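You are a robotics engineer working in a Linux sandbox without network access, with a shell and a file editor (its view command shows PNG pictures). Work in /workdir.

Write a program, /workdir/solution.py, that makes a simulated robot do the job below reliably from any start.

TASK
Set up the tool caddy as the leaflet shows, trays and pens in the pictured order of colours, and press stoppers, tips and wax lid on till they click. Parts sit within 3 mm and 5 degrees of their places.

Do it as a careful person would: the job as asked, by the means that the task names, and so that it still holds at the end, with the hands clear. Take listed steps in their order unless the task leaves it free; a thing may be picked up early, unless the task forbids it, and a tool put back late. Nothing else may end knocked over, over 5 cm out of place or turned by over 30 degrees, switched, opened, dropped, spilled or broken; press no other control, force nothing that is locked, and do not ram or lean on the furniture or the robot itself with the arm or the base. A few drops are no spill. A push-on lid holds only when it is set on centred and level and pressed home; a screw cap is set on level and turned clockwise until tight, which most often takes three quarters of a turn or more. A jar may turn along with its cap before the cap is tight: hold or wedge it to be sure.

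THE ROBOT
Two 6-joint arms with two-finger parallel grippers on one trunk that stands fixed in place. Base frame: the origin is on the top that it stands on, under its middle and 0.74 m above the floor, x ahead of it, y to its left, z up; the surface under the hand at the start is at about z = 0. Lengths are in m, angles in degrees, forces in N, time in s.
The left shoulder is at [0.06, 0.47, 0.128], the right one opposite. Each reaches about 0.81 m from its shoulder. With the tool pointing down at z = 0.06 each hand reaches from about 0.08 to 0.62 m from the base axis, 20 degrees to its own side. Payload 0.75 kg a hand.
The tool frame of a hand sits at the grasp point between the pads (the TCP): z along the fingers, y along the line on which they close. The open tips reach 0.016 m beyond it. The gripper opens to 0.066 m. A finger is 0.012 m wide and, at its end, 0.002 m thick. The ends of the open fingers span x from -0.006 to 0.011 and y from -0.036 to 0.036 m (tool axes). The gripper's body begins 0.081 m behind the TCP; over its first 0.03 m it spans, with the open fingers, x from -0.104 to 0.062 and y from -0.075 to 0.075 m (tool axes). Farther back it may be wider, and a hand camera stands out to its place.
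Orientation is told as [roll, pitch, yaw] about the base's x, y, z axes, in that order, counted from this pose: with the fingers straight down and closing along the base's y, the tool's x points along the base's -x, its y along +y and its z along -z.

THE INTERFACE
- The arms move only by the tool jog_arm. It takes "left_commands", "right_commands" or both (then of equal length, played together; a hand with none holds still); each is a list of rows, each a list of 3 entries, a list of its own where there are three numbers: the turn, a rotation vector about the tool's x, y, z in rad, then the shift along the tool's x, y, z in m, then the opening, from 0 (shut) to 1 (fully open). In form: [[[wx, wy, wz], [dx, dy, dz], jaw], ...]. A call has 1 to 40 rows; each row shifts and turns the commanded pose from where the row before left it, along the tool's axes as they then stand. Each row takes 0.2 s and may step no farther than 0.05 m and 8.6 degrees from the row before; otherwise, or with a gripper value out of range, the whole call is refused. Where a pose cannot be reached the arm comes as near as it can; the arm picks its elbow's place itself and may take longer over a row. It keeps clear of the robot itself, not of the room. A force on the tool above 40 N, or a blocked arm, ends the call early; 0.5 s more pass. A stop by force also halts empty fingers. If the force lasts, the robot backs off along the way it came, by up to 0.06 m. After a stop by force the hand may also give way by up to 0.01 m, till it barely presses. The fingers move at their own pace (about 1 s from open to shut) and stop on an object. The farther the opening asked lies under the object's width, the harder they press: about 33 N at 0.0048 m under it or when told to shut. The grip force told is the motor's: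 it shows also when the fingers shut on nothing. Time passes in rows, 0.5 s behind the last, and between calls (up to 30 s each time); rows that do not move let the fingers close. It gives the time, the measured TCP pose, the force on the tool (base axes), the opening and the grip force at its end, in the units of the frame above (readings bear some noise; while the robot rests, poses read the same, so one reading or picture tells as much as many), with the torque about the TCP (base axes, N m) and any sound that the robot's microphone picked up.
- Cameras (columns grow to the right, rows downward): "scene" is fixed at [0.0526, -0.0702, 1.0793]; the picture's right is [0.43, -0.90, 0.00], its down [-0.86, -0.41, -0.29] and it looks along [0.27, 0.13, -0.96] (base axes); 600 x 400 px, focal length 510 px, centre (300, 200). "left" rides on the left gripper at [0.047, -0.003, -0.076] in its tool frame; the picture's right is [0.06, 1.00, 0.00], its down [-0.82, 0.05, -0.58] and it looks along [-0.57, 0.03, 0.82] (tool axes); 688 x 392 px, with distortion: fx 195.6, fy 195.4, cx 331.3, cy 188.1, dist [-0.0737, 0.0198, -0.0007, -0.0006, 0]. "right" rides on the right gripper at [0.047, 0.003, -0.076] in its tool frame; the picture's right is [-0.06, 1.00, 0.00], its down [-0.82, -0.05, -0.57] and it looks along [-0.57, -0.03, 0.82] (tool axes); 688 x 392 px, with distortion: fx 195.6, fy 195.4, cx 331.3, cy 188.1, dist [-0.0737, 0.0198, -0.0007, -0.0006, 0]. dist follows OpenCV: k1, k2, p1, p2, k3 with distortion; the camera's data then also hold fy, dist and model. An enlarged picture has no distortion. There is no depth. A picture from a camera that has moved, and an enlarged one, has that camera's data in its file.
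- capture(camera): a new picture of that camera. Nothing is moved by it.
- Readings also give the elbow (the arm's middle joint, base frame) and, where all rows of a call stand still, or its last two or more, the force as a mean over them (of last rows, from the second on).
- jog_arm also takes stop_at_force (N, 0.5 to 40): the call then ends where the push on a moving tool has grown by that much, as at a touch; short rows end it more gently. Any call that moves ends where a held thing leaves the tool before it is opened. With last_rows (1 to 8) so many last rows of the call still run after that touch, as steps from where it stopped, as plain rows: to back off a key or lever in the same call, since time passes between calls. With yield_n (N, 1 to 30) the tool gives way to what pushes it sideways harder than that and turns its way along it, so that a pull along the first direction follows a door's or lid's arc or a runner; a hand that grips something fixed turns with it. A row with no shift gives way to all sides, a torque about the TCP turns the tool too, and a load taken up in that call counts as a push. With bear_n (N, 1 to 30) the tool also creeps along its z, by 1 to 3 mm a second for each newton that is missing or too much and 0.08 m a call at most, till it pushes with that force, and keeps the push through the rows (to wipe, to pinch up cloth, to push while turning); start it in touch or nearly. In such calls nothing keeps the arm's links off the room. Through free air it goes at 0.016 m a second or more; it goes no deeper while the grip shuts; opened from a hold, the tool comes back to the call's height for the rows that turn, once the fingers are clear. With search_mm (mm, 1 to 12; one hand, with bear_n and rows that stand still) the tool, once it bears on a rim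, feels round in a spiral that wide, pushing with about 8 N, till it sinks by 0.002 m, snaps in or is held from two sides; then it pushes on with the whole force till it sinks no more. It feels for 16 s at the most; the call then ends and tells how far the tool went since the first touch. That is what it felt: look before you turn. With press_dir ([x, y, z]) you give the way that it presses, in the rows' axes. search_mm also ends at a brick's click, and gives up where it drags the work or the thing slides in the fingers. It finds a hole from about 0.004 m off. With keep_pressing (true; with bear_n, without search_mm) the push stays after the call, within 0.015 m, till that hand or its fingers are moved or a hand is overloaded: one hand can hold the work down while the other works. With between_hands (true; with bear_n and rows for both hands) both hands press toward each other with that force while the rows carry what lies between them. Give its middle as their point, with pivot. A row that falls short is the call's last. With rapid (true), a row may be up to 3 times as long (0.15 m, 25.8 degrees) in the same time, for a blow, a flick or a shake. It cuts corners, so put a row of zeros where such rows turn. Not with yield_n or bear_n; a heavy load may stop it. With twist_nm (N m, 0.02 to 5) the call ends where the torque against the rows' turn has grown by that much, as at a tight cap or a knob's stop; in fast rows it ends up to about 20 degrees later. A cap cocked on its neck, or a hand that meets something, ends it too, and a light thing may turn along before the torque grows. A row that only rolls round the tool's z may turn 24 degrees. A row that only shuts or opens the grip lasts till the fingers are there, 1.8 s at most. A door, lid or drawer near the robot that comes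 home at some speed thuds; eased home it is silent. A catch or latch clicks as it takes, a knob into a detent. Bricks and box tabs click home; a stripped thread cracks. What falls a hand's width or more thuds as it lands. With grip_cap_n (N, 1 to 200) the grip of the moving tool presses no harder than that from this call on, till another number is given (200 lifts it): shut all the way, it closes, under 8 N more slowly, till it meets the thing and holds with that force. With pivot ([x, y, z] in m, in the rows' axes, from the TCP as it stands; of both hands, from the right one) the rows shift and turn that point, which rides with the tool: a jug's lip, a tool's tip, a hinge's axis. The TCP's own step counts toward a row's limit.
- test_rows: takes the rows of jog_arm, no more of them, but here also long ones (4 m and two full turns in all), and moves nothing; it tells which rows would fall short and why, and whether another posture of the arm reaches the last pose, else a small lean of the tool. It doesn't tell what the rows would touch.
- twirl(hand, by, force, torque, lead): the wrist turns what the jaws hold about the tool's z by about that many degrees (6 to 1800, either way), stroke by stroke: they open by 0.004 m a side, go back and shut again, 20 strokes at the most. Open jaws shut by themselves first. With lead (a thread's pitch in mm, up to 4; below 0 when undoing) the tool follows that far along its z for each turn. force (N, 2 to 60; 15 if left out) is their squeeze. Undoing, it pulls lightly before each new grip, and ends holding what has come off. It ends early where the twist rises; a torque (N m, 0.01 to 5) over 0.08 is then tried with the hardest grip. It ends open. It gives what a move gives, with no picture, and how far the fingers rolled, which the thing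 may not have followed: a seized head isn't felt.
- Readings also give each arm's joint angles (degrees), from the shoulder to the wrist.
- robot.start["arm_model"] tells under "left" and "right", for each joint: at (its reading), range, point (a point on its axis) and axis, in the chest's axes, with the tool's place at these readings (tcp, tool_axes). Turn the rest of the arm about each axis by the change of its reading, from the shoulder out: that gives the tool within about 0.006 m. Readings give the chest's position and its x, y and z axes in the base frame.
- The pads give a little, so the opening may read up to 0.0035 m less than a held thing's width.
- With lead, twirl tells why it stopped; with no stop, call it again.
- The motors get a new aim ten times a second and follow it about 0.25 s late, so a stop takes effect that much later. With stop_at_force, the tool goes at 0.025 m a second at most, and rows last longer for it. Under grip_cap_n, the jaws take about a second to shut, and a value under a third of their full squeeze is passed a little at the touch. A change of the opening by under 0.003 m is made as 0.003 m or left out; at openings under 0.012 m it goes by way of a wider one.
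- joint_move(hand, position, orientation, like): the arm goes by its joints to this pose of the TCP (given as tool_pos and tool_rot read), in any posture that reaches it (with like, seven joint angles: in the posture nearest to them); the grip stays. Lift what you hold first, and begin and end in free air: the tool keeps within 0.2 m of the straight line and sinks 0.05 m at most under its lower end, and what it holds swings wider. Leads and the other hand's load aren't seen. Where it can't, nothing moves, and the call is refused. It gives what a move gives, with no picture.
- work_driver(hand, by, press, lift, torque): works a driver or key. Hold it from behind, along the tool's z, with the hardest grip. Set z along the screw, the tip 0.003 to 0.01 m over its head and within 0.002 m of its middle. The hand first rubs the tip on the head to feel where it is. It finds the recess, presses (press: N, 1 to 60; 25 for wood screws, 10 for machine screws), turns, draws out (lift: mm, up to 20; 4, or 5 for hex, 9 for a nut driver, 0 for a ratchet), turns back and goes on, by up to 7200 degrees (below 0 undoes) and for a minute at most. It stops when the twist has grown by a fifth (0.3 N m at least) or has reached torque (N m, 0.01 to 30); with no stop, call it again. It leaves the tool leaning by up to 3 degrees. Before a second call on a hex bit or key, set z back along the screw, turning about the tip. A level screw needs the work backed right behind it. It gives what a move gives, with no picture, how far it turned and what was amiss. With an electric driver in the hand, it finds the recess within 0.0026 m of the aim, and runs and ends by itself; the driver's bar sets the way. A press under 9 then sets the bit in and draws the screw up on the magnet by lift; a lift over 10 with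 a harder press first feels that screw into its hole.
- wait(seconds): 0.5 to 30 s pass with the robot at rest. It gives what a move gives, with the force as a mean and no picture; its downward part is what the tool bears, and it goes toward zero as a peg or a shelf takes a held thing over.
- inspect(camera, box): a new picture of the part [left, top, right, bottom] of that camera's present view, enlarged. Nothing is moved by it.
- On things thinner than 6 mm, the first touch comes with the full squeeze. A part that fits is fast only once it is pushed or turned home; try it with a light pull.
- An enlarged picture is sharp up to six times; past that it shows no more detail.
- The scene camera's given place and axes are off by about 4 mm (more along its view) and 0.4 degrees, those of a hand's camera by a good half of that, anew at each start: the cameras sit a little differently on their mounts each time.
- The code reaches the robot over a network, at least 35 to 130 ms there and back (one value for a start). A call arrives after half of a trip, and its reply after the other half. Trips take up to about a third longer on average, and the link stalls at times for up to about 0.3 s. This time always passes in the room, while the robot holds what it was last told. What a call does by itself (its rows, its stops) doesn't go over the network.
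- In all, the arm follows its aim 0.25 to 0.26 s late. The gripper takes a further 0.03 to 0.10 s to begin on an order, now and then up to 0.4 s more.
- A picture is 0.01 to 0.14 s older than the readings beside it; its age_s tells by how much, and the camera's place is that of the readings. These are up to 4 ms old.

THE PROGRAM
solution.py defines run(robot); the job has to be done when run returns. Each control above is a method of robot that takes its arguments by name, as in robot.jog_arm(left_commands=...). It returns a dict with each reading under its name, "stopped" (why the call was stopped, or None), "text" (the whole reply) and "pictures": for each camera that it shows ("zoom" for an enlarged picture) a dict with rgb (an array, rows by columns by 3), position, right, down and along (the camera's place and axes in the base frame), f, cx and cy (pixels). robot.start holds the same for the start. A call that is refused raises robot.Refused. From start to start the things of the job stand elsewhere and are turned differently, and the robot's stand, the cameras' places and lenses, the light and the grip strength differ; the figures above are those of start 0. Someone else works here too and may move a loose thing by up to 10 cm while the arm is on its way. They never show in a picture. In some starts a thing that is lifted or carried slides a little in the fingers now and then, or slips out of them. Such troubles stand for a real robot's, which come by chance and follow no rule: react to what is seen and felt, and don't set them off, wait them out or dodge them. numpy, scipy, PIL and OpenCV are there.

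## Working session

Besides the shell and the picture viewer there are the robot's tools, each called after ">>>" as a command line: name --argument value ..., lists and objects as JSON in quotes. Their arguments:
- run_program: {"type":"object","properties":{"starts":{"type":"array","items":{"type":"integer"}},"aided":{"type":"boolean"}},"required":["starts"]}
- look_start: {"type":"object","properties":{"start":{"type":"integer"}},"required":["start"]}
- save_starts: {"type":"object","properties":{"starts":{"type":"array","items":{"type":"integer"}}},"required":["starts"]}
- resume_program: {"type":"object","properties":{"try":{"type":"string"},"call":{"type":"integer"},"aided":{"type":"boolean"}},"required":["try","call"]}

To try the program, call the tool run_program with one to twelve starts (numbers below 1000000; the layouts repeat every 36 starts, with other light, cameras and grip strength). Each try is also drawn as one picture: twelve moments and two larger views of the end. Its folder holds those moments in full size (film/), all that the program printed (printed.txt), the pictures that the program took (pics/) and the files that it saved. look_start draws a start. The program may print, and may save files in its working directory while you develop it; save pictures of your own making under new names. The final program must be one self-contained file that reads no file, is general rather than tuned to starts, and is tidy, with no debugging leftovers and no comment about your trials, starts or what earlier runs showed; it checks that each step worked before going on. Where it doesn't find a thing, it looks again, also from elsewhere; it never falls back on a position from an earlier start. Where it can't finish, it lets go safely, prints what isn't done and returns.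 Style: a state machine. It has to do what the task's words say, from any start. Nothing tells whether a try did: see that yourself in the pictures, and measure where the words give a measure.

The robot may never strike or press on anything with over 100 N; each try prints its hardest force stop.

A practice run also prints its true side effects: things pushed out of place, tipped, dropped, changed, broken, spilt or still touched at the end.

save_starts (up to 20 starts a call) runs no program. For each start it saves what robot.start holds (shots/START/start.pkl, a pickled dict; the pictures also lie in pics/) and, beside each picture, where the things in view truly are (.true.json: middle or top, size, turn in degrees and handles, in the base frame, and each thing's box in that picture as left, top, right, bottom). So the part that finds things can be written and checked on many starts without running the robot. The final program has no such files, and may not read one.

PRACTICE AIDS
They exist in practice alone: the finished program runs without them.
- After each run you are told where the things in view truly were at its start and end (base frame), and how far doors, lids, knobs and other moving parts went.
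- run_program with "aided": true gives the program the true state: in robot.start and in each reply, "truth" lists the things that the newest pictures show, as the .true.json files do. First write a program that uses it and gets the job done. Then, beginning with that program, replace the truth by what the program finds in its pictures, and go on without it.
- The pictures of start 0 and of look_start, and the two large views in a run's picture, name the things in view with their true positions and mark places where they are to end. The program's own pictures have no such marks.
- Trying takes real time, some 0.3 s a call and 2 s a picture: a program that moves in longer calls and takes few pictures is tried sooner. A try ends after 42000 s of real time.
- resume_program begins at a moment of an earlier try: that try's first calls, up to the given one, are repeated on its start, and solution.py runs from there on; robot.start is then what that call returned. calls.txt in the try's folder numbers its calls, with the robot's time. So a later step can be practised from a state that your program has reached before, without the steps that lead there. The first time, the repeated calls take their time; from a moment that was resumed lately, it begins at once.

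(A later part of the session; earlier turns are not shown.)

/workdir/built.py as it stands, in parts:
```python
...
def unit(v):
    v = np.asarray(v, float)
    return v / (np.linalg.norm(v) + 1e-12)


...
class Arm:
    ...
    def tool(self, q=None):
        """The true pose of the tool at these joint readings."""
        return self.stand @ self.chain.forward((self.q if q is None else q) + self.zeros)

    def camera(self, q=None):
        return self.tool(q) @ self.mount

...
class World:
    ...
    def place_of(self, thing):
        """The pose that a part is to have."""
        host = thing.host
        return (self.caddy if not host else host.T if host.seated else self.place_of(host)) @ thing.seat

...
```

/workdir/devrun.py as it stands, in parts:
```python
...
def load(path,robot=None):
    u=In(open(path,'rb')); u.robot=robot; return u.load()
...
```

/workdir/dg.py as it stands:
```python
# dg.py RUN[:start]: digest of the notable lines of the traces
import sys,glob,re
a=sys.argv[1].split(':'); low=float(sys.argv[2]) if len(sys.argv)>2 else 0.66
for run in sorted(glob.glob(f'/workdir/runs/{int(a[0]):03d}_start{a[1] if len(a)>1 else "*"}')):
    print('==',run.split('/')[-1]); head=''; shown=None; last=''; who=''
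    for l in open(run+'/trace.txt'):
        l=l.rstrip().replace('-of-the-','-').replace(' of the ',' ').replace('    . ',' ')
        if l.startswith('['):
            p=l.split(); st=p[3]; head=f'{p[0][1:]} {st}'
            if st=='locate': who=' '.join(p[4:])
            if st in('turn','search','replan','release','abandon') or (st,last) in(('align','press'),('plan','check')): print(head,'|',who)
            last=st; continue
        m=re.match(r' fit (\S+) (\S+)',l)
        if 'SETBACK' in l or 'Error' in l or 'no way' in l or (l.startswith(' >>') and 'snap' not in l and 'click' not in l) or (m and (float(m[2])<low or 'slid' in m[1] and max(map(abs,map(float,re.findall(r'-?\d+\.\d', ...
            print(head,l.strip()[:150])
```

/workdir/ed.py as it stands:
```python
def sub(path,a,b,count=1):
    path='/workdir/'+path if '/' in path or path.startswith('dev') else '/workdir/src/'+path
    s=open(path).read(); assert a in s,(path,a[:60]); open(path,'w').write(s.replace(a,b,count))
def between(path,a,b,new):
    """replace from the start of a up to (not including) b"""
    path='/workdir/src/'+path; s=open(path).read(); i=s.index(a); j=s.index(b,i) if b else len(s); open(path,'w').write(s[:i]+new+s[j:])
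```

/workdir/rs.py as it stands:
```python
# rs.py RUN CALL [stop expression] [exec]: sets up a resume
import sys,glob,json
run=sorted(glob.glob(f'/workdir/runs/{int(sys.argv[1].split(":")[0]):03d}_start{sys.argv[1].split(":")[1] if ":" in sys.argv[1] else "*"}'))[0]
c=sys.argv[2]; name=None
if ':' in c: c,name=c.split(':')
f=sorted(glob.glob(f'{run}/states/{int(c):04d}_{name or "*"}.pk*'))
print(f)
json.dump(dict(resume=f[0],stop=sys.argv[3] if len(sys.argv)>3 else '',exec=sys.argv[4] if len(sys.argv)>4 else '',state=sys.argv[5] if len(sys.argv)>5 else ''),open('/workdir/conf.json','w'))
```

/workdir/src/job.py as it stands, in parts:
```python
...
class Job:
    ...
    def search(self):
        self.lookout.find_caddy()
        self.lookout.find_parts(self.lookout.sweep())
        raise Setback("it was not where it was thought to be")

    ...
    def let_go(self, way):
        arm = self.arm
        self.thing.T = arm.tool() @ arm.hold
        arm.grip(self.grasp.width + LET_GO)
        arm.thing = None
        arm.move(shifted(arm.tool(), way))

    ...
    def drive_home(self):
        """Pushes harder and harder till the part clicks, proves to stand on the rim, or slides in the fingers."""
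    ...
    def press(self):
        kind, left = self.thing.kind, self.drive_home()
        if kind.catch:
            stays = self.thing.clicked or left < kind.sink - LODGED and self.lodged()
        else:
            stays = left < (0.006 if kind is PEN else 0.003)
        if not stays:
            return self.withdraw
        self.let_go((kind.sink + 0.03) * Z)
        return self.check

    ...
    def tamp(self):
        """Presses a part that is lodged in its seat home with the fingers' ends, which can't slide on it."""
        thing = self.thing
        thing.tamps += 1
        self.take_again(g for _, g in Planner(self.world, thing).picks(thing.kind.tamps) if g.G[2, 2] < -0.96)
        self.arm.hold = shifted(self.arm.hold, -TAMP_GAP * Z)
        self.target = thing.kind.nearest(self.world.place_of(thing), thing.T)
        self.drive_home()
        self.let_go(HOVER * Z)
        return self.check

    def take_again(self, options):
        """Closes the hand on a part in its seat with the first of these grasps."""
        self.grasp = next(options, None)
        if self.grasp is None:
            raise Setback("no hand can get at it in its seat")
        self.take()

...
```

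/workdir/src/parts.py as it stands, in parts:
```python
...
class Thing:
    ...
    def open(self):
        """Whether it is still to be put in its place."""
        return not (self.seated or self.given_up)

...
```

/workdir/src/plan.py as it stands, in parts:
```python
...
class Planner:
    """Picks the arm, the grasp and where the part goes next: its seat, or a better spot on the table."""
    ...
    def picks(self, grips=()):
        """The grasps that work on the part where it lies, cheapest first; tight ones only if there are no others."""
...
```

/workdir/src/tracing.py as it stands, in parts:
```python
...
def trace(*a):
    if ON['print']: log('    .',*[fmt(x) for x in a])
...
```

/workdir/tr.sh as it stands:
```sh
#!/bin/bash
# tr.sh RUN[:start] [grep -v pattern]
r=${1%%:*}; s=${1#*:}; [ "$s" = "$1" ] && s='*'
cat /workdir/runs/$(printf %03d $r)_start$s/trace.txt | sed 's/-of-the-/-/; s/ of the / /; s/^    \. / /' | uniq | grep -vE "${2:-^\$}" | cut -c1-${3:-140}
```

>>> run_program --starts '[3024,3061,3098,3135]'

```text
start 3024: the program ran to its end; ended at 1165 s after 721 calls; force stops 0; side effects: none; picture: runs/055_start3024/film.png
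truly, at the start (base frame, m): tool caddy middle [0.334, 0.006, 0.017], turned -91.0 degrees; spouted tray middle [0.258, 0.269, 0.009], turned 154.0 degrees; spouted tray middle [0.12, 0.113, 0.009], turned -9.0 degrees; spouted tray middle [0.379, 0.41, 0.009], turned 52.0 degrees; spouted tray middle [0.469, 0.205, 0.009], turned 5.0 degrees; resin pen middle [0.252, -0.351, 0.019], turned -80.0 degrees; resin pen middle [0.236, -0.255, 0.019], turned -80.0 degrees; resin pen middle [0.244, -0.304, 0.019], turned -80.0 degrees; wax pot middle [0.193, -0.163, 0.011], turned 42.0 degrees; spout stopper middle [0.385, 0.303, 0.005], turned 79.0 degrees; spout stopper middle [0.155, 0.299, 0.005], turned -133.0 degrees; spout stopper middle [0.546, 0.283, 0.005], turned -39.0 degrees; spout stopper middle [0.395, 0.175, 0.005], turned 30.0 degrees; placer tip middle [0.362, -0.171, 0.007], turned 131.0 degrees; placer tip middle [0.355, -0.292, 0.007], turned -114.0 degrees; placer tip middle [0.359, -0.443, 0.007], turned 107.0 degrees
truly, at the end (base frame, m): tool caddy middle [0.336, 0.005, 0.017], turned -92.0 degrees; spouted tray middle [0.314, 0.102, 0.021], turned -92.0 degrees; spouted tray middle [0.311, 0.037, 0.021], turned -92.0 degrees; spouted tray middle [0.309, -0.027, 0.021], turned -92.0 degrees; spouted tray middle [0.306, -0.09, 0.021], turned -92.0 degrees; resin pen middle [0.398, 0.099, 0.068], turned 97.0 degrees; resin pen middle [0.395, 0.038, 0.068], turned 124.0 degrees; resin pen middle [0.393, -0.021, 0.068], turned 110.0 degrees; wax pot middle [0.391, -0.093, 0.023], turned 118.0 degrees; spout stopper middle [0.343, -0.091, 0.029], turned 88.0 degrees; spout stopper middle [0.351, 0.101, 0.029], turned 88.0 degrees; spout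 stopper middle [0.346, -0.028, 0.029], turned 88.0 degrees; spout stopper middle [0.348, 0.036, 0.029], turned 88.0 degrees; placer tip middle [0.395, 0.038, 0.129], turned -93.0 degrees; placer tip middle [0.393, -0.021, 0.129], turned -90.0 degrees; placer tip middle [0.398, 0.099, 0.129], turned -92.0 degrees
The caddy is set up.

start 3061: the program ran to its end; ended at 1133 s after 706 calls; force stops 0; side effects: none; picture: runs/055_start3061/film.png
truly, at the start (base frame, m): tool caddy middle [0.377, -0.056, 0.017], turned -99.0 degrees; spouted tray middle [0.231, 0.185, 0.009], turned -145.0 degrees; spouted tray middle [0.161, 0.319, 0.009], turned -149.0 degrees; spouted tray middle [0.38, 0.291, 0.009], turned 156.0 degrees; spouted tray middle [0.146, -0.026, 0.009], turned 82.0 degrees; resin pen middle [0.222, -0.356, 0.019], turned -52.0 degrees; resin pen middle [0.161, -0.28, 0.019], turned -52.0 degrees; resin pen middle [0.192, -0.319, 0.019], turned -52.0 degrees; wax pot middle [0.129, -0.106, 0.011], turned 152.0 degrees; spout stopper middle [0.446, 0.366, 0.005], turned -164.0 degrees; spout stopper middle [0.417, 0.209, 0.005], turned 31.0 degrees; spout stopper middle [0.31, 0.244, 0.005], turned 169.0 degrees; spout stopper middle [0.356, 0.144, 0.005], turned 145.0 degrees; placer tip middle [0.21, -0.108, 0.007], turned -48.0 degrees; placer tip middle [0.372, -0.427, 0.007], turned -1.0 degrees; placer tip middle [0.349, -0.294, 0.007], turned -134.0 degrees
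truly, at the end (base frame, m): tool caddy middle [0.377, -0.057, 0.017], turned -99.0 degrees; spouted tray middle [0.367, 0.042, 0.021], turned -99.0 degrees; spouted tray middle [0.358, -0.021, 0.021], turned -99.0 degrees; spouted tray middle [0.346, -0.085, 0.021], turned -99.0 degrees; spouted tray middle [0.337, -0.148, 0.021], turned -99.0 degrees; resin pen middle [0.449, 0.029, 0.068], turned 76.0 degrees; resin pen middle [0.44, -0.03, 0.068], turned 103.0 degrees; resin pen middle [0.43, -0.089, 0.068], turned 167.0 degrees; wax pot middle [0.42, -0.16, 0.023], turned 43.0 degrees; spout stopper middle [0.373, -0.154, 0.029], turned 81.0 degrees; spout stopper middle [0.394, -0.027, 0.029], turned 81.0 degrees; spout stopper middle [0.383, -0.09, 0.029], turned 82.0 degrees; spout stopper middle [0.403, 0.036, 0.029], turned 79.0 degrees; placer tip middle [0.43, -0.089, 0.129], turned -98.0 degrees; placer tip middle [0.441, -0.03, 0.129], turned -99.0 degrees; placer tip middle [0.449, 0.029, 0.129], turned -99.0 degrees
tip of the purple pen: no hand can get at it in its seat
tip of the purple pen: a straight move is out of reach
The caddy is set up.

start 3098: the program ran to its end; ended at 1293 s after 817 calls; force stops 0; side effects: none; picture: runs/055_start3098/film.png
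truly, at the start (base frame, m): tool caddy middle [0.349, -0.026, 0.017], turned -92.0 degrees; spouted tray middle [0.382, 0.427, 0.009], turned -54.0 degrees; spouted tray middle [0.219, 0.173, 0.009], turned 8.0 degrees; spouted tray middle [0.626, 0.252, 0.009], turned 124.0 degrees; spouted tray middle [0.172, 0.042, 0.009], turned -85.0 degrees; resin pen middle [0.242, -0.365, 0.019], turned -89.0 degrees; resin pen middle [0.24, -0.267, 0.019], turned -89.0 degrees; resin pen middle [0.241, -0.317, 0.019], turned -89.0 degrees; wax pot middle [0.196, -0.169, 0.011], turned -74.0 degrees; spout stopper middle [0.473, 0.225, 0.005], turned 123.0 degrees; spout stopper middle [0.295, 0.273, 0.005], turned 56.0 degrees; spout stopper middle [0.297, 0.369, 0.005], turned 62.0 degrees; spout stopper middle [0.403, 0.156, 0.005], turned -137.0 degrees; placer tip middle [0.555, -0.378, 0.007], turned -164.0 degrees; placer tip middle [0.421, -0.272, 0.007], turned -159.0 degrees; wax pot lid middle [0.449, -0.21, 0.006], turned -147.0 degrees
truly, at the end (base frame, m): tool caddy middle [0.349, -0.026, 0.017], turned -92.0 degrees; spouted tray middle [0.327, 0.071, 0.021], turned -92.0 degrees; spouted tray middle [0.325, 0.006, 0.021], turned -92.0 degrees; spouted tray middle [0.322, -0.058, 0.021], turned -92.0 degrees; spouted tray middle [0.321, -0.121, 0.021], turned -92.0 degrees; resin pen middle [0.41, 0.068, 0.068], turned 119.0 degrees; resin pen middle [0.409, 0.007, 0.068], turned 97.0 degrees; resin pen middle [0.407, -0.052, 0.068], turned 81.0 degrees; wax pot middle [0.404, -0.124, 0.023], turned -9.0 degrees; spout stopper middle [0.364, 0.07, 0.029], turned 88.0 degrees; spout stopper middle [0.358, -0.122, 0.029], turned -92.0 degrees;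 spout stopper middle [0.362, 0.005, 0.029], turned 88.0 degrees; spout stopper middle [0.359, -0.06, 0.029], turned 87.0 degrees; placer tip middle [0.41, 0.068, 0.129], turned 87.0 degrees; placer tip middle [0.407, -0.052, 0.13], turned -92.0 degrees; placer tip middle [0.409, 0.007, 0.129], turned 90.0 degrees
The caddy is set up.

start 3135: the program ran to its end; ended at 1226 s after 774 calls; force stops 0; side effects: none; picture: runs/055_start3135/film.png
truly, at the start (base frame, m): tool caddy middle [0.226, -0.001, 0.017], turned 165.0 degrees; spouted tray middle [0.232, 0.266, 0.009], turned 126.0 degrees; spouted tray middle [0.374, 0.442, 0.009], turned 18.0 degrees; spouted tray middle [0.231, 0.41, 0.009], turned -35.0 degrees; spouted tray middle [0.374, 0.18, 0.009], turned 63.0 degrees; resin pen middle [0.264, -0.363, 0.019], turned -60.0 degrees; resin pen middle [0.215, -0.278, 0.019], turned -60.0 degrees; resin pen middle [0.24, -0.322, 0.019], turned -60.0 degrees; wax pot middle [0.435, -0.066, 0.011], turned -177.0 degrees; spout stopper middle [0.653, 0.159, 0.005], turned -53.0 degrees; spout stopper middle [0.421, 0.089, 0.005], turned 77.0 degrees; spout stopper middle [0.584, 0.316, 0.005], turned 75.0 degrees; spout stopper middle [0.519, 0.312, 0.005], turned 34.0 degrees; placer tip middle [0.338, -0.166, 0.007], turned 146.0 degrees; placer tip middle [0.415, -0.416, 0.007], turned -138.0 degrees; placer tip middle [0.497, -0.377, 0.007], turned -83.0 degrees
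truly, at the end (base frame, m): tool caddy middle [0.226, -0.002, 0.017], turned 164.0 degrees; spouted tray middle [0.325, -0.002, 0.021], turned 164.0 degrees; spouted tray middle [0.263, 0.015, 0.021], turned 164.0 degrees; spouted tray middle [0.202, 0.032, 0.021], turned 165.0 degrees; spouted tray middle [0.14, 0.049, 0.021], turned 164.0 degrees; resin pen middle [0.302, -0.083, 0.068], turned -96.0 degrees; resin pen middle [0.245, -0.067, 0.068], turned -98.0 degrees; resin pen middle [0.186, -0.051, 0.068], turned 113.0 degrees; wax pot middle [0.118, -0.032, 0.023], turned -39.0 degrees; spout stopper middle [0.13, 0.014, 0.029], turned -16.0 degrees; spout stopper middle [0.192, -0.004, 0.029], turned -15.0 degrees; spout stopper middle [0.315, -0.037, 0.029], turned -16.0 degrees; spout stopper middle [0.253, -0.021, 0.029], turned -16.0 degrees; placer tip middle [0.245, -0.067, 0.129], turned 165.0 degrees; placer tip middle [0.186, -0.051, 0.13], turned -17.0 degrees; placer tip middle [0.302, -0.083, 0.129], turned -17.0 degrees
The caddy is set up.
```

```bash
cd /workdir; python dg.py 55; for s in 3024 3061 3098 3135; do echo "== $s"; ./tr.sh 55:$s "move|settle" 120 | awk '/^\[/{p=($4=="tamp")} p{print}' | grep -v width | awk '/^\[/{printf "\n%s", $1} /fit/{printf " %s %s", $2,$3} /miss/{gsub(/\]/,"",$4); gsub(/\]/,"",$NF); printf " %s/%s", $4,$NF} /heard/{printf " <%s>", $3} /SETB/{printf " %s",$0}'; echo; done
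```

```text
== 055_start3024
612 turn | tip purple pen
713 review fit 199_seated-tip-purple-pen 0.00 [0.5 0.5 0.0][-0.0 0.0 -0.1]
713 review fit 199_seated-tip-orange-pen 0.00 [0.1 -0.3 -0.0][0.0 -0.0 1.0]
713 review fit 200_seated-tip-purple-pen 0.00 [0.5 0.5 0.0][-0.0 0.0 -0.1]
== 055_start3061
591 tamp SETBACK tip purple pen no hand can get at it in its seat at take_again:282 < tamp:271 call 591
593 tamp SETBACK tip purple pen a straight move is out of reach at move:176 < let_go:158 < tamp:275 call 609
701 review fit 195_seated-wax-pot 0.00 [-0.0 -0.5 0.0][0.0 0.0 0.0]
== 055_start3098
663 replan | tip orange pen
798 turn | tip teal pen
== 055_start3135
413 replan | wax pot
496 pick fit 148_slid-purple-pen 0.86 [4.0 -1.6 0.6][-8.4 2.1 -0.0]
768 review fit 216_seated-purple-pen 0.00 [0.1 -0.1 -0.0][0.0 0.0 0.0]
768 review fit 216_seated-tip-purple-pen 0.00 [-0.0 0.0 0.0][-0.0 0.0 -1.4]
== 3024

[235 083_lying-stopper-green-tray 0.94 4.5/1.2 2.9/7.4 2.5/13.9 <snap> 1.7/20.9
[293 097_lying-stopper-white-tray 0.94 3.5/5.0 3.0/12.5 <snap> 2.1/17.4
[346 111_lying-stopper-pink-tray 0.96 4.0/-1.2 0.3/1.7 -0.4/15.3 -0.4/14.8 -0.6/15.9 <snap> -1.4/27.7
[401 121_lying-stopper-blue-tray 0.95 3.9/-0.2 3.0/3.6 2.8/8.7 2.6/13.8 <snap> 1.6/24.6
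[477 138_lying-lid-wax-pot 0.96 5.9/-0.5 3.6/3.0 3.3/13.9 <snap> 2.2/18.3
[592 169_lying-tip-purple-pen 0.80 7.3/0.1 6.9/13.6 4.9/12.4 <snap> 2.4/19.8
[698 196_lying-tip-teal-pen 0.85 8.1/2.3 8.1/0.7 6.8/15.3 <snap> 2.8/18.3
== 3061

[207 078_lying-stopper-green-tray 0.88 4.4/-2.7 1.3/9.5 1.4/12.3 0.9/15.2 <snap> 0.3/22.3
[252 088_lying-stopper-white-tray 0.96 5.2/-1.6 2.9/2.3 1.8/10.7 <snap> 1.5/17.0
[302 098_lying-stopper-pink-tray 0.95 5.2/-2.9 2.2/4.9 <snap> 1.1/12.5
[362 112_lying-stopper-blue-tray 0.91 5.0/-4.5 2.1/4.4 1.9/7.8 <snap> 0.7/12.6
[435 129_lying-lid-wax-pot 0.85 5.6/-0.4 1.8/0.3 1.4/6.7 1.1/13.1 <snap> 0.0/18.9
[591     SETBACK tip purple pen no hand can get at it in its seat at take_again:282 < tamp:271 call 591
[593 170_lying-tip-purple-pen 0.82 9.2/1.4 9.1/0.5 9.0/7.0 8.1/8.3 6.8/20.9 <snap> 1.7/23.5
[638 181_lying-tip-orange-pen 0.83 8.7/-1.6 8.7/8.1 7.0/15.3 <snap> 3.0/9.2
[682 192_lying-tip-teal-pen 0.81 7.6/0.5 7.5/5.9 6.4/15.3 <snap> 2.6/8.2
== 3098

[237 083_lying-stopper-green-tray 0.93 4.7/2.9 3.1/3.5 2.7/8.1 2.5/13.9 2.6/14.2 2.2/20.6 <snap> 1.3/23.1
[280 093_lying-stopper-white-tray 0.94 4.5/-1.1 3.0/12.0 3.1/7.2 3.2/8.1 <snap> 1.8/15.7
[324 103_lying-stopper-pink-tray 0.93 3.3/-1.9 <snap> 1.5/12.9
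[385 117_lying-stopper-blue-tray 0.90 4.6/2.1 2.8/6.6 2.4/10.3 <snap> 1.5/12.1
[457 134_lying-lid-wax-pot 0.91 6.1/0.4 3.3/2.7 2.4/13.4 <snap> 1.7/19.2
[628 178_lying-tip-purple-pen 0.82 9.2/1.0 9.1/2.2 8.8/8.2 7.3/14.3 <snap> 2.3/19.7
[780 216_lying-tip-teal-pen 0.80 9.1/-1.3 8.9/1.9 8.7/6.7 6.9/21.5 <snap> 3.3/19.1
== 3135

[224 083_lying-stopper-green-tray 0.96 4.3/-2.7 1.1/-0.2 0.7/8.7 0.3/19.0 <snap> -0.6/18.6
[267 093_lying-stopper-white-tray 0.95 4.5/-3.8 3.1/4.3 2.9/10.0 <snap> 1.6/17.3
[327 107_lying-stopper-pink-tray 0.97 4.0/-3.0 1.3/3.2 <snap> -0.0/12.3
[388 121_lying-stopper-blue-tray 0.96 4.6/3.2 2.2/1.7 1.8/13.2 <snap> 0.7/17.9
[460 140_lying-lid-wax-pot 0.94 5.8/3.2 4.7/5.1 4.2/16.9 4.3/20.6 4.3/19.1 4.1/22.8 <snap> 3.1/33.9
[596 175_lying-tip-purple-pen 0.83 6.6/0.1 5.4/14.2 3.5/15.6 <snap> 1.4/17.7
[670 194_lying-tip-orange-pen 0.82 8.6/-0.6 8.6/1.0 8.7/8.0 7.2/13.9 <snap> 3.0/16.0
[747 213_lying-tip-teal-pen 0.82 7.2/-0.6 7.0/3.0 7.0/9.2 <snap> 3.3/17.1
```

```bash
cd /workdir && cat > t51.py <<'EOF'
import glob,re,collections
st=collections.defaultdict(collections.Counter)
for run in sorted(glob.glob('runs/0[3-5]*_start*')):
    if run[5:8]=='055': continue
    try: L=open(run+'/trace.txt').read().splitlines()
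    except: continue
    who=None;cur=None
    for l in L:
        if l.startswith('['):
            p=l.split()
            if cur is not None:
                st[who][(cur[0],cur[1])]+=1; cur=None
            if p[3]=='insert': who=p[4]
            if p[3]=='press' and who in('tip','lid','stopper'): cur=[int(p[0][1:]),False]; c0=cur[0]; cur[0]=0; last=None
        elif cur is not None:
            if 'miss' in l and l!=last and not cur[1]: cur[0]+=1; last=l
            if 'snap' in l or 'click' in l: cur[1]=True
for k,v in st.items(): print(k,sorted(v.items()))
EOF
python t51.py
```

```text
stopper [((1, True), 3), ((2, True), 34), ((3, False), 4), ((3, True), 116), ((4, False), 1), ((4, True), 80), ((5, True), 42), ((6, True), 4)]
lid [((1, False), 1), ((1, True), 1), ((2, True), 12), ((3, False), 1), ((3, True), 28), ((4, True), 19), ((5, True), 4), ((6, True), 4)]
tip [((2, True), 5), ((3, False), 1), ((3, True), 43), ((4, False), 2), ((4, True), 75), ((5, False), 1), ((5, True), 55), ((6, False), 1), ((6, True), 13), ((7, False), 1), ((7, True), 2), ((9, False), 1)]
```

```bash
cd /workdir && cat > e1.py <<'EOF'
from ed import *
sub('src/job.py','''        self.take_again(g for _, g in Planner(self.world, thing).picks(thing.kind.tamps) if g.G[2, 2] < -0.96)
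''','''        picks = Planner(self.world, thing).picks(thing.kind.tamps)
        self.take_again(g for down in (-0.96, -0.85) for _, g in picks if g.G[2, 2] < down)
''')
sub('src/job.py','''        self.drive_home()
        self.let_go(HOVER * Z)
''','''        self.drive_home()
        self.let_go(self.grasp.way)
''')
EOF
python e1.py; ./tr.sh 55:3061 "move|settle" 150 | sed -n '/^\[58[0-9]/,/^\[62[0-9]/p' | head -60; python rs.py 52:2472 591:press "state.__name__=='locate'" "
for t in job.world.things: t.tamps=0"; ./tr.sh 52:2472 "move|settle" 150 | sed -n '/^\[58[0-9]/,/^\[61[0-9]/p' | head -50
```

```text
[584 t=940 cpu=72] press 
 miss [0.2 0.6 5.9] [-0.0 -0.2 0.2] force [-1.5 -2.8 4.0]
 miss [0.7 -0.9 5.0] [-0.1 -0.1 -0.1] force [-7.1 -5.3 5.6]
 fit 167_held-tip-purple-pen 0.86 [0.0 -0.1 0.0][-0.1 -0.0 -0.0]
 miss [1.1 -0.3 5.5] [-0.4 -0.2 0.2] force [6.1 3.9 0.5]
[589 t=946 cpu=72] check tip purple pen
 fit 168_caddy 0.87 [-0.5 0.5 -2.1][0.3 -0.1 0.1]
 fit 168_seated-tip-purple-pen 0.89 [0.2 -0.1 7.5][0.4 -1.1 0.4]
[591 t=948 cpu=72] tamp 
    SETBACK tip purple pen no hand can get at it in its seat at take_again:282 < tamp:271 call 591
[591 t=948 cpu=72] recover 
[591 t=948 cpu=72] check tip purple pen
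 fit 169_caddy 0.88 [0.1 -0.5 -0.1][-0.1 0.0 0.1]
 fit 169_seated-tip-purple-pen 0.88 [0.1 -0.0 6.9][0.4 -1.1 0.6]
[593 t=950 cpu=72] tamp 
 fit 170_lying-tip-purple-pen 0.82 [0.6 0.4 2.8][0.2 -0.7 -1.5]
 width 10.80 32.00
 miss [0.1 -0.2 9.2] [0.6 0.3 -0.8] force [8.2 -10.0 1.4]
 miss [-0.0 -0.2 9.1] [0.2 -0.1 -0.2] force [-9.8 12.2 0.5]
 miss [0.6 0.1 9.0] [0.0 -0.3 0.1] force [-7.0 8.7 7.0]
 miss [-0.7 -1.3 8.1] [-0.2 -0.0 -0.2] force [-1.4 1.8 8.3]
 miss [-0.2 -0.5 6.8] [-0.1 -0.1 -0.2] force [4.1 -5.6 20.9]
 >> heard: snap
 miss [0.3 0.4 1.7] [-0.1 -0.0 -0.1] force [3.0 -3.9 23.5]
[609 t=978 cpu=73] recover 
[609 t=978 cpu=73] check tip purple pen
 fit 171_caddy 0.88 [0.1 0.8 -0.4][0.1 -0.4 -0.0]
 fit 171_seated-tip-purple-pen 0.89 [-0.3 -0.1 0.7][0.5 -0.4 -0.9]
[611 t=983 cpu=73] check_blade 
 fit 172_seated-tip-purple-pen 0.89 [0.3 -0.4 0.3][1.1 -0.0 -2.6]
 askew 0.33
[613 t=988 cpu=73] choose 
[613 t=988 cpu=73] locate tip orange pen
 examine tip orange pen 173 2.05/0.19 1.89/0.19
 fit 173_examine-tip-orange-pen 0.89 [-0.1 -0.2 0.6][-1.7 -0.3 0.3]
[616 t=996 cpu=74] plan 
 plan right True 14.00 [0.7 0.0 -0.7] [-0.7 -0.0 -0.7]
[616 t=996 cpu=74] pick 
 fit 174_lying-tip-orange-pen 0.87 [-0.0 0.2 -0.1][0.2 -0.3 0.5]
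 width 13.00 31.90
 fit 175_held-tip-orange-pen 0.83 [0.2 -0.0 -0.2][-1.0 0.3 0.3]
[623 t=1005 cpu=75] carry 
['/workdir/runs/052_start2472/states/0591_press.pkl']
[580 t=942 cpu=81] carry 
[581 t=947 cpu=81] align 
 fit 171_held-tip-teal-pen 0.85 [0.0 0.2 -0.0][0.2 0.2 0.2]
 fit 172_caddy 0.91 [0.4 0.5 -0.4][-0.2 -0.0 -0.1]
 fit 173_caddy 0.83 [-0.4 -1.5 0.9][-0.0 0.3 -0.2]
 fit 173_host-teal-pen 0.80 [0.1 1.9 0.0][1.3 -0.1 -0.0]
[584 t=947 cpu=81] insert tip teal pen
 miss [-1.0 -0.5 8.2] [-0.4 -0.2 -0.2] force [3.0 0.3 2.6]
 miss [0.2 -0.0 7.1] [0.3 -0.3 -0.5] force [-3.8 -2.9 6.1]
[591 t=958 cpu=81] press 
 miss [0.2 -0.0 7.1] [0.3 -0.3 -0.5] force [-3.8 -2.9 6.1]
 miss [-0.7 -1.5 7.2] [-0.2 0.3 -0.1] force [-5.0 -2.5 5.4]
 miss [-0.6 -0.6 7.2] [-0.2 0.0 -0.0] force [1.5 1.1 10.2]
 miss [0.2 0.5 6.7] [0.0 -0.3 -0.1] force [3.8 3.0 16.8]
 miss [-3.1 -0.5 -2.1] [0.2 1.0 0.1] force [-1.6 -1.4 14.3]
 miss [-11.0 5.3 -39.0] [1.6 3.9 0.4] force [1.1 -0.8 6.6]
[597 t=966 cpu=81] withdraw 
 miss [-11.1 4.4 -39.5] [1.5 3.9 0.2] force [5.8 2.5 -1.1]
 fit 174_held-tip-teal-pen 0.43 [0.7 -0.1 -0.3][-0.0 -1.5 0.5]
 fit 174_slid-tip-teal-pen 0.58 [0.4 3.0 11.1][14.1 -0.6 -5.9]
 miss [-7.8 4.1 -28.5] [1.0 -10.3 -5.5] force [5.8 2.5 -1.1]
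[599 t=971 cpu=83] align 
 fit 175_held-tip-teal-pen 0.40 [-0.1 -0.4 0.1][0.6 0.3 0.9]
 fit 175_slid-tip-teal-pen 0.66 [0.9 -9.7 -14.4][-72.4 -6.9 1.9]
[600 t=971 cpu=85] replan 
 fit 176_held-tip-teal-pen 0.43 [-0.1 -0.1 -0.2][0.4 0.8 0.0]
[601 t=971 cpu=87] set_down 
 fit 177_held-tip-teal-pen 0.20 [-0.1 -0.1 -0.0][0.1 0.4 -0.3]
 fit 177_slid-tip-teal-pen 0.40 [-4.1 3.9 9.3][5.7 -31.9 4.5]
 fit 177_slid-tip-teal-pen 0.59 [-16.1 6.9 -1.6][34.4 45.8 3.6]
[607 t=989 cpu=89] choose 
[607 t=989 cpu=89] locate tip teal pen
 examine tip teal pen 178 1.16/0.00
 examine tip teal pen 179 1.91/0.03 2.13/0.05 1.35/0.01
 fit 179_examine-tip-teal-pen 0.96 [4.6 12.9 0.2][96.9 128.0 -75.7]
 examine tip teal pen 180 2.02/0.11 2.01/0.10 1.88/0.11
 fit 180_examine-tip-teal-pen 0.88 [0.1 -0.0 -0.1][-126.9 86.5 -0.4]
[613 t=996 cpu=91] plan 
```

>>> resume_program --try "052_start2472" --call 591

```text
start 2472: the program ran to its end; ended at 992 s after 22 calls; force stops 0; side effects: none; picture: runs/056_start2472/film.png
truly, at the start (base frame, m): tool caddy middle [0.33, -0.02, 0.017], turned -90.0 degrees; spouted tray middle [0.5, 0.326, 0.009], turned -115.0 degrees; spouted tray middle [0.144, -0.015, 0.009], turned -173.0 degrees; spouted tray middle [0.142, 0.307, 0.009], turned 40.0 degrees; spouted tray middle [0.245, 0.214, 0.009], turned -11.0 degrees; resin pen middle [0.2, -0.379, 0.019], turned -120.0 degrees; resin pen middle [0.249, -0.295, 0.019], turned -120.0 degrees; resin pen middle [0.224, -0.338, 0.019], turned -120.0 degrees; wax pot middle [0.474, -0.104, 0.011], turned 117.0 degrees; spout stopper middle [0.466, 0.405, 0.005], turned -145.0 degrees; spout stopper middle [0.349, 0.331, 0.005], turned -64.0 degrees; spout stopper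 middle [0.31, 0.216, 0.005], turned 165.0 degrees; spout stopper middle [0.358, 0.182, 0.005], turned -33.0 degrees; placer tip middle [0.213, -0.046, 0.007], turned 62.0 degrees; placer tip middle [0.408, -0.407, 0.007], turned 77.0 degrees; placer tip middle [0.472, -0.263, 0.007], turned -111.0 degrees
truly, at the end (base frame, m): tool caddy middle [0.33, -0.02, 0.017], turned -90.0 degrees; spouted tray middle [0.303, 0.076, 0.021], turned -90.0 degrees; spouted tray middle [0.304, 0.012, 0.021], turned -89.0 degrees; spouted tray middle [0.304, -0.052, 0.021], turned -90.0 degrees; spouted tray middle [0.305, -0.116, 0.021], turned -90.0 degrees; resin pen middle [0.388, 0.076, 0.068], turned -158.0 degrees; resin pen middle [0.388, 0.017, 0.068], turned -159.0 degrees; resin pen middle [0.388, -0.044, 0.068], turned 115.0 degrees; wax pot middle [0.387, -0.116, 0.023], turned -64.0 degrees; spout stopper middle [0.341, 0.013, 0.029], turned 90.0 degrees; spout stopper middle [0.341, -0.052, 0.029], turned 90.0 degrees; spout stopper middle [0.342, -0.116, 0.029], turned -90.0 degrees; spout stopper middle [0.34, 0.076, 0.029], turned 90.0 degrees; placer tip middle [0.402, -0.081, 0.031], turned -10.0 degrees; placer tip middle [0.388, 0.016, 0.129], turned -91.0 degrees; placer tip middle [0.388, 0.076, 0.129], turned -90.0 degrees
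tip of the teal pen: it has moved
tip of the teal pen: it is not in its seat
Not done: tip of the teal pen
```

```bash
cd /workdir && ./tr.sh 56 "move|settle" 150; ls runs/056_start2472/ runs/056_start2472/fits; cat fv.py
```

```text
[591 t=958 cpu=1] press 
 miss [0.2 -0.0 7.1] [0.3 -0.3 -0.5] force [-3.8 -2.9 6.1]
 miss [-0.2 -1.3 7.3] [-0.2 0.3 -0.2] force [-5.8 -2.9 5.0]
 miss [-0.2 -0.2 7.1] [-0.2 0.1 0.1] force [0.6 1.8 9.9]
 miss [-1.0 0.9 5.1] [0.2 0.2 -0.0] force [1.1 0.6 15.2]
 miss [-1.4 -0.8 -2.1] [-0.2 0.7 0.0] force [-2.0 -2.2 14.8]
 fit 174_held-tip-teal-pen 0.41 [-0.0 -0.0 0.4][-0.0 -0.3 -1.1]
 fit 174_slid-tip-teal-pen 0.64 [0.0 1.7 1.0][-7.7 -0.4 -17.4]
 miss [0.5 -1.2 -0.4] [-1.1 8.3 -17.2] force [3.5 2.7 0.3]
 >> heard: thud
[599 t=968 cpu=1] check tip teal pen
 fit 175_caddy 0.88 [0.4 1.2 -0.4][0.3 -0.3 0.2]
 fit 175_seated-tip-teal-pen 0.63 [-0.4 -0.9 1.1][-6.3 0.4 -39.4]
 fit 176_caddy 0.88 [-0.5 -0.2 -0.3][-0.1 -0.1 0.1]
 fit 176_seated-tip-teal-pen 0.37 [-1.0 -0.8 3.5][-7.3 1.8 -7.0]
 fit 177_caddy 0.84 [0.0 0.1 0.5][-0.3 0.0 -0.1]
 fit 177_seated-tip-teal-pen 0.36 [0.3 -1.2 1.8][-3.2 -4.0 -31.0]
[605 t=977 cpu=2] tamp 
 fit 178_lying-tip-teal-pen 0.24 [0.3 -1.0 0.3][-0.5 0.0 -7.7]
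[607 t=983 cpu=2] recover 
[607 t=983 cpu=2] check tip teal pen
 fit 179_caddy 0.87 [0.1 -0.9 -0.2][0.1 0.1 0.2]
 fit 179_seated-tip-teal-pen 0.57 [0.1 -1.9 3.3][-5.1 -0.1 -28.8]
 fit 180_caddy 0.83 [0.1 0.9 -0.4][0.2 -0.0 -0.2]
 fit 180_seated-tip-teal-pen 0.36 [-1.5 -1.2 4.8][-5.5 -0.5 -52.8]
 fit 181_caddy 0.81 [0.2 -0.8 -1.3][0.2 -0.1 0.1]
 fit 181_seated-tip-teal-pen 0.42 [-0.8 -0.1 4.3][-1.1 -3.5 -35.4]
    SETBACK tip teal pen it is not in its seat at check:298 call 613
[613 t=992 cpu=2] recover 
[613 t=992 cpu=2] choose 
[613 t=992 cpu=2] locate tip teal pen
runs/056_start2472/:
calls.txt
film
film.png
fits
moves.pkl
pics
printed.txt
solution.py
states
trace.txt
views

runs/056_start2472/fits:
174_held-tip-of-the-teal-pen.jpg
174_slid-tip-of-the-teal-pen.jpg
175_caddy.jpg
175_seated-tip-of-the-teal-pen.jpg
176_caddy.jpg
176_seated-tip-of-the-teal-pen.jpg
177_caddy.jpg
177_seated-tip-of-the-teal-pen.jpg
178_lying-tip-of-the-teal-pen.jpg
179_caddy.jpg
179_seated-tip-of-the-teal-pen.jpg
180_caddy.jpg
180_seated-tip-of-the-teal-pen.jpg
181_caddy.jpg
181_seated-tip-of-the-teal-pen.jpg
# fv.py RUN numbers...: sheet of fit overlays
from dev import *
a=sys.argv[1].split(':'); run=sorted(glob.glob(f'/workdir/runs/{int(a[0]):03d}_start{a[1] if len(a)>1 else "*"}'))[0]
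files=[f for n in sys.argv[2:] for f in sorted(glob.glob(f'{run}/fits/{int(n.split("_")[0]):03d}_{n.split("_")[1] if "_" in n else ""}*'))]
ims=[cv2.convertScaleAbs(cv2.imread(f)[...,::-1],alpha=1.25) for f in files]
sheet(ims,'v/a.png',2 if len(ims)<5 else 3,620 if len(ims)<5 else 470); print(ims[0].shape)
```

```bash
cd /workdir && python fv.py 52:2472 171 173_host 173_caddy 174_slid && cp v/a.png v/b.png && python fv.py 56 174_slid 175_seated 176_seated 178
```

```text
(389, 688, 3)
(389, 688, 3)
```

View /workdir/v/b.png

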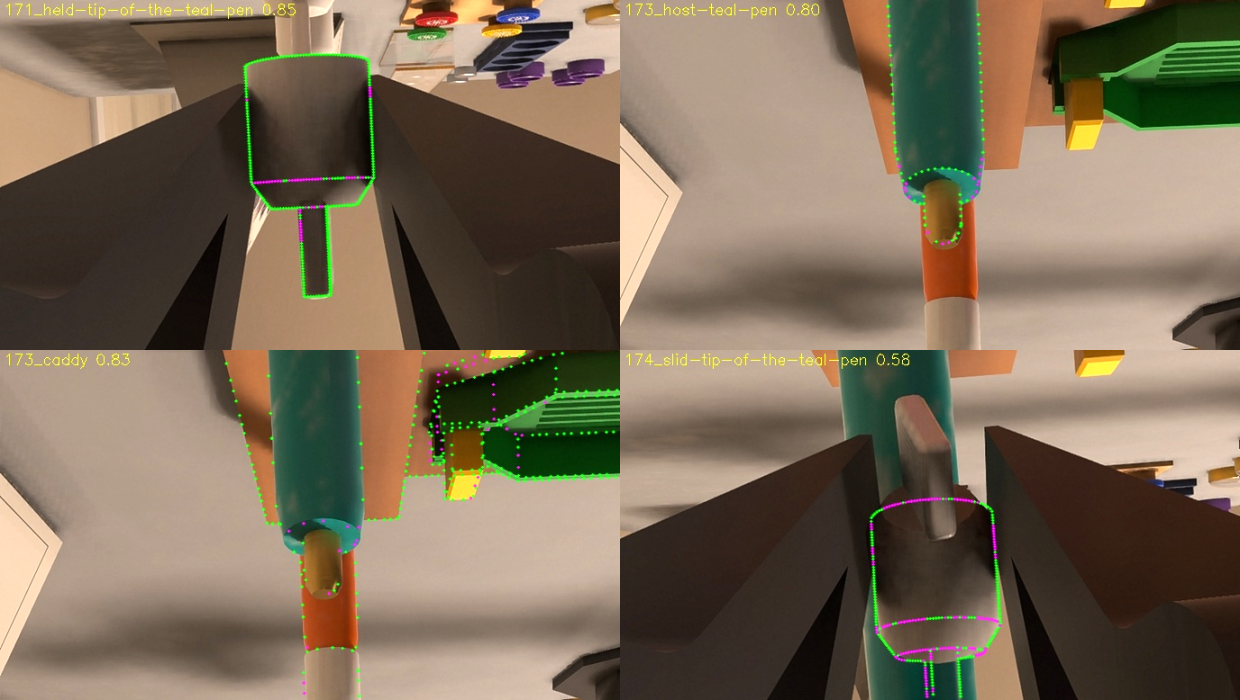

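View /workdir/v/a.png

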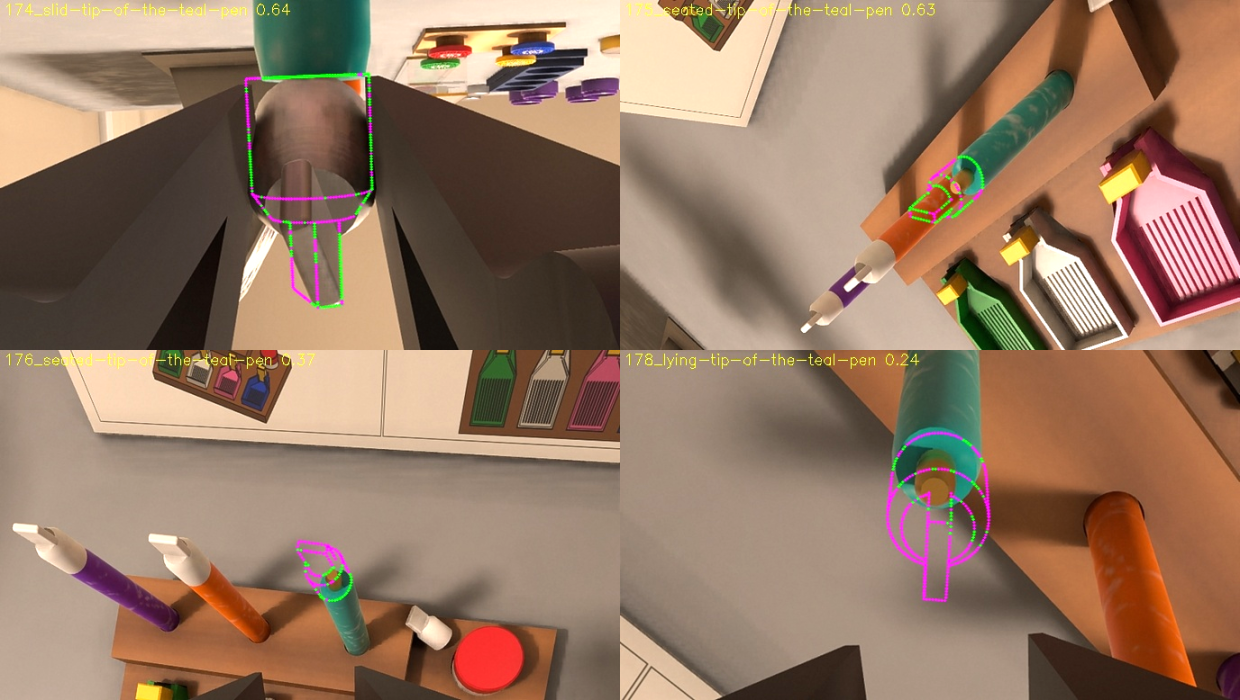

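```bash
cd /workdir && cat > t52.py <<'EOF'
import glob,sys,re
from devrun import *
rows=[]
for run in sorted(glob.glob('runs/05[25]_start*')+glob.glob('runs/04[0-4]_start*')+glob.glob('runs/03[5-8]_start*')):
    try: L=open(run+'/trace.txt').read().splitlines()
    except: continue
    for i,l in enumerate(L):
        if l.startswith('[') and l.split()[3]=='insert' and l.split()[4]=='tip':
            n=int(l.split()[0][1:])
            try: job,*_=load(f'{run}/states/{n:04d}_insert.pkl')
            except Exception as e: continue
            arm=job.arm; T=arm.tool(); tipT=T@arm.hold
            ray=unit(tipT[:3,3]-arm.camera()[:3,3]); el=math.degrees(math.asin(-ray[2]))
            h=unit(ray*[1,1,0]); P=job.world.place_of(job.thing); e=P[:3,:3]@job.seat_error[:3,3]
            j=i+1; ms=[]; snap=False
            while j<len(L) and not(L[j].startswith('[') and L[j].split()[3]!='press'):
                if 'snap' in L[j]: snap=True
                m=re.search(r'miss \[\s*(\S+)\s+(\S+)\s+(\S+?)\s*\]',L[j])
                if m and 'settle' not in L[j]: ms.append([float(x) for x in m.groups()])
                j+=1
            last=job.target[:3,:3]@np.array(ms[-1]) if ms else np.zeros(3)
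            rows.append((el,run[5:],n,math.degrees(math.acos(-T[2,2])),T[2,0],e@h*1000,np.cross(h,e)[2]*1000,snap,len(ms),last@h,np.cross(h,last)[2]))
rows.sort()
print(len(rows))
for r in rows[:32]: print('%.0f %s %d tilt %.0f xz %.2f err along %.1f across %.1f snap %s n %d last %.1f %.1f'%r)
import collections
print(collections.Counter(int(r[0]//10)*10 for r in rows))
print([('%.0f'%r[0],r[1],r[2]) for r in rows if not r[7]])
A=np.array([(r[0],r[5],r[6],r[9],r[10]) for r in rows])
for lo,hi in((0,30),(30,60),(60,91)):
    m=(A[:,0]>=lo)&(A[:,0]<hi); print(lo,m.sum(),A[m,1:].mean(0),A[m,1:].std(0))
EOF
python t52.py
```

```text
88
7 052_start2731 585 tilt 62 xz -0.88 err along -0.1 across -0.0 snap True n 11 last -1.2 -0.0
9 052_start2472 584 tilt 60 xz -0.86 err along -0.4 across 0.1 snap False n 13 last -11.2 5.1
9 052_start2731 569 tilt 60 xz -0.86 err along -2.0 across -0.1 snap False n 11 last -0.3 0.4
22 055_start3061 627 tilt 45 xz -0.71 err along 1.3 across -0.2 snap False n 6 last -0.3 0.0
22 052_start2805 535 tilt 45 xz -0.70 err along 2.0 across 0.0 snap True n 9 last -1.0 0.6
22 052_start2805 591 tilt 45 xz -0.71 err along 2.0 across -0.1 snap True n 9 last -1.8 -0.6
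23 038_start217 594 tilt 45 xz -0.71 err along 0.0 across -0.0 snap True n 13 last -1.4 1.1
23 038_start249 666 tilt 45 xz -0.71 err along 0.7 across 0.0 snap True n 13 last -3.0 1.5
24 038_start249 602 tilt 45 xz -0.70 err along 2.0 across -0.0 snap True n 11 last -0.3 1.1
49 041_start1082 605 tilt 17 xz -0.29 err along 1.7 across 0.5 snap True n 11 last 0.3 -0.3
50 055_start3098 715 tilt 16 xz -0.27 err along 0.1 across 0.0 snap False n 6 last 0.8 -1.2
50 055_start3098 734 tilt 16 xz -0.27 err along -0.0 across 0.1 snap True n 11 last -1.5 -0.6
57 052_start2842 542 tilt 60 xz 0.86 err along 0.0 across -0.1 snap True n 11 last -0.7 0.5
58 052_start2509 489 tilt 60 xz 0.87 err along 0.0 across -0.0 snap True n 11 last -1.1 -1.2
59 041_start1341 545 tilt 61 xz 0.87 err along 0.1 across -0.1 snap True n 9 last -0.6 -0.7
59 052_start2879 536 tilt 60 xz 0.86 err along 1.1 across 0.0 snap True n 13 last -1.4 0.3
59 052_start2731 500 tilt 59 xz 0.86 err along 0.1 across 0.0 snap True n 11 last -1.0 -0.1
59 041_start1082 636 tilt 59 xz 0.86 err along 0.1 across 0.1 snap True n 11 last -0.6 -0.2
59 041_start1341 483 tilt 60 xz 0.87 err along -0.1 across 0.0 snap True n 13 last -1.2 -0.6
60 052_start2879 565 tilt 59 xz 0.86 err along 0.1 across -0.1 snap True n 11 last -0.3 0.2
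60 052_start2805 562 tilt 60 xz 0.86 err along 0.0 across 0.0 snap True n 13 last -1.2 0.1
60 055_start3098 767 tilt 59 xz 0.85 err along 0.2 across 0.1 snap False n 6 last 0.8 -0.6
61 038_start229 596 tilt 59 xz 0.85 err along 0.5 across -0.1 snap True n 9 last -0.6 -0.1
61 041_start1082 552 tilt 58 xz 0.85 err along 0.0 across 0.0 snap True n 17 last -1.8 -0.3
61 038_start234 979 tilt 54 xz 0.81 err along 0.2 across 0.0 snap True n 15 last -1.0 -0.1
63 038_start246 800 tilt 1 xz -0.01 err along 0.1 across 0.0 snap True n 13 last 0.6 1.0
64 055_start3135 659 tilt 1 xz -0.00 err along -0.1 across -0.1 snap False n 6 last 0.9 1.1
64 038_start246 893 tilt 1 xz 0.02 err along 0.4 across -0.6 snap True n 11 last 1.4 0.1
65 052_start2620 530 tilt 1 xz 0.02 err along 0.1 across 0.0 snap True n 11 last -1.6 -0.1
65 055_start3135 735 tilt 0 xz 0.01 err along 0.1 across 0.0 snap False n 6 last -1.3 0.0
65 038_start229 723 tilt 1 xz -0.01 err along 0.7 across -0.1 snap True n 11 last 0.6 -0.4
65 052_start2768 480 tilt 53 xz 0.80 err along -0.0 across -0.0 snap True n 7 last -1.4 2.2
Counter({60: 32, 70: 31, 50: 11, 20: 6, 80: 4, 0: 3, 40: 1})
[('9', '052_start2472', 584), ('9', '052_start2731', 569), ('22', '055_start3061', 627), ('50', '055_start3098', 715), ('60', '055_start3098', 767), ('64', '055_start3135', 659), ('65', '055_start3135', 735), ('66', '055_start3024', 644), ('66', '055_start3098', 617), ('66', '055_start3061', 577), ('71', '055_start3024', 685), ('72', '055_start3024', 577), ('72', '037_start122', 665), ('73', '055_start3061', 669), ('74', '055_start3135', 585), ('80', '052_start2546', 607)]
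0 9 [ 0.61 -0.03 -2.26  1.02] [1.28 0.07 3.25 1.57]
30 12 [ 0.28  0.04 -0.7  -0.32] [0.53 0.14 0.66 0.54]
60 67 [ 0.04  0.02 -0.49  0.08] [0.44 0.27 1.75 1.32]
```

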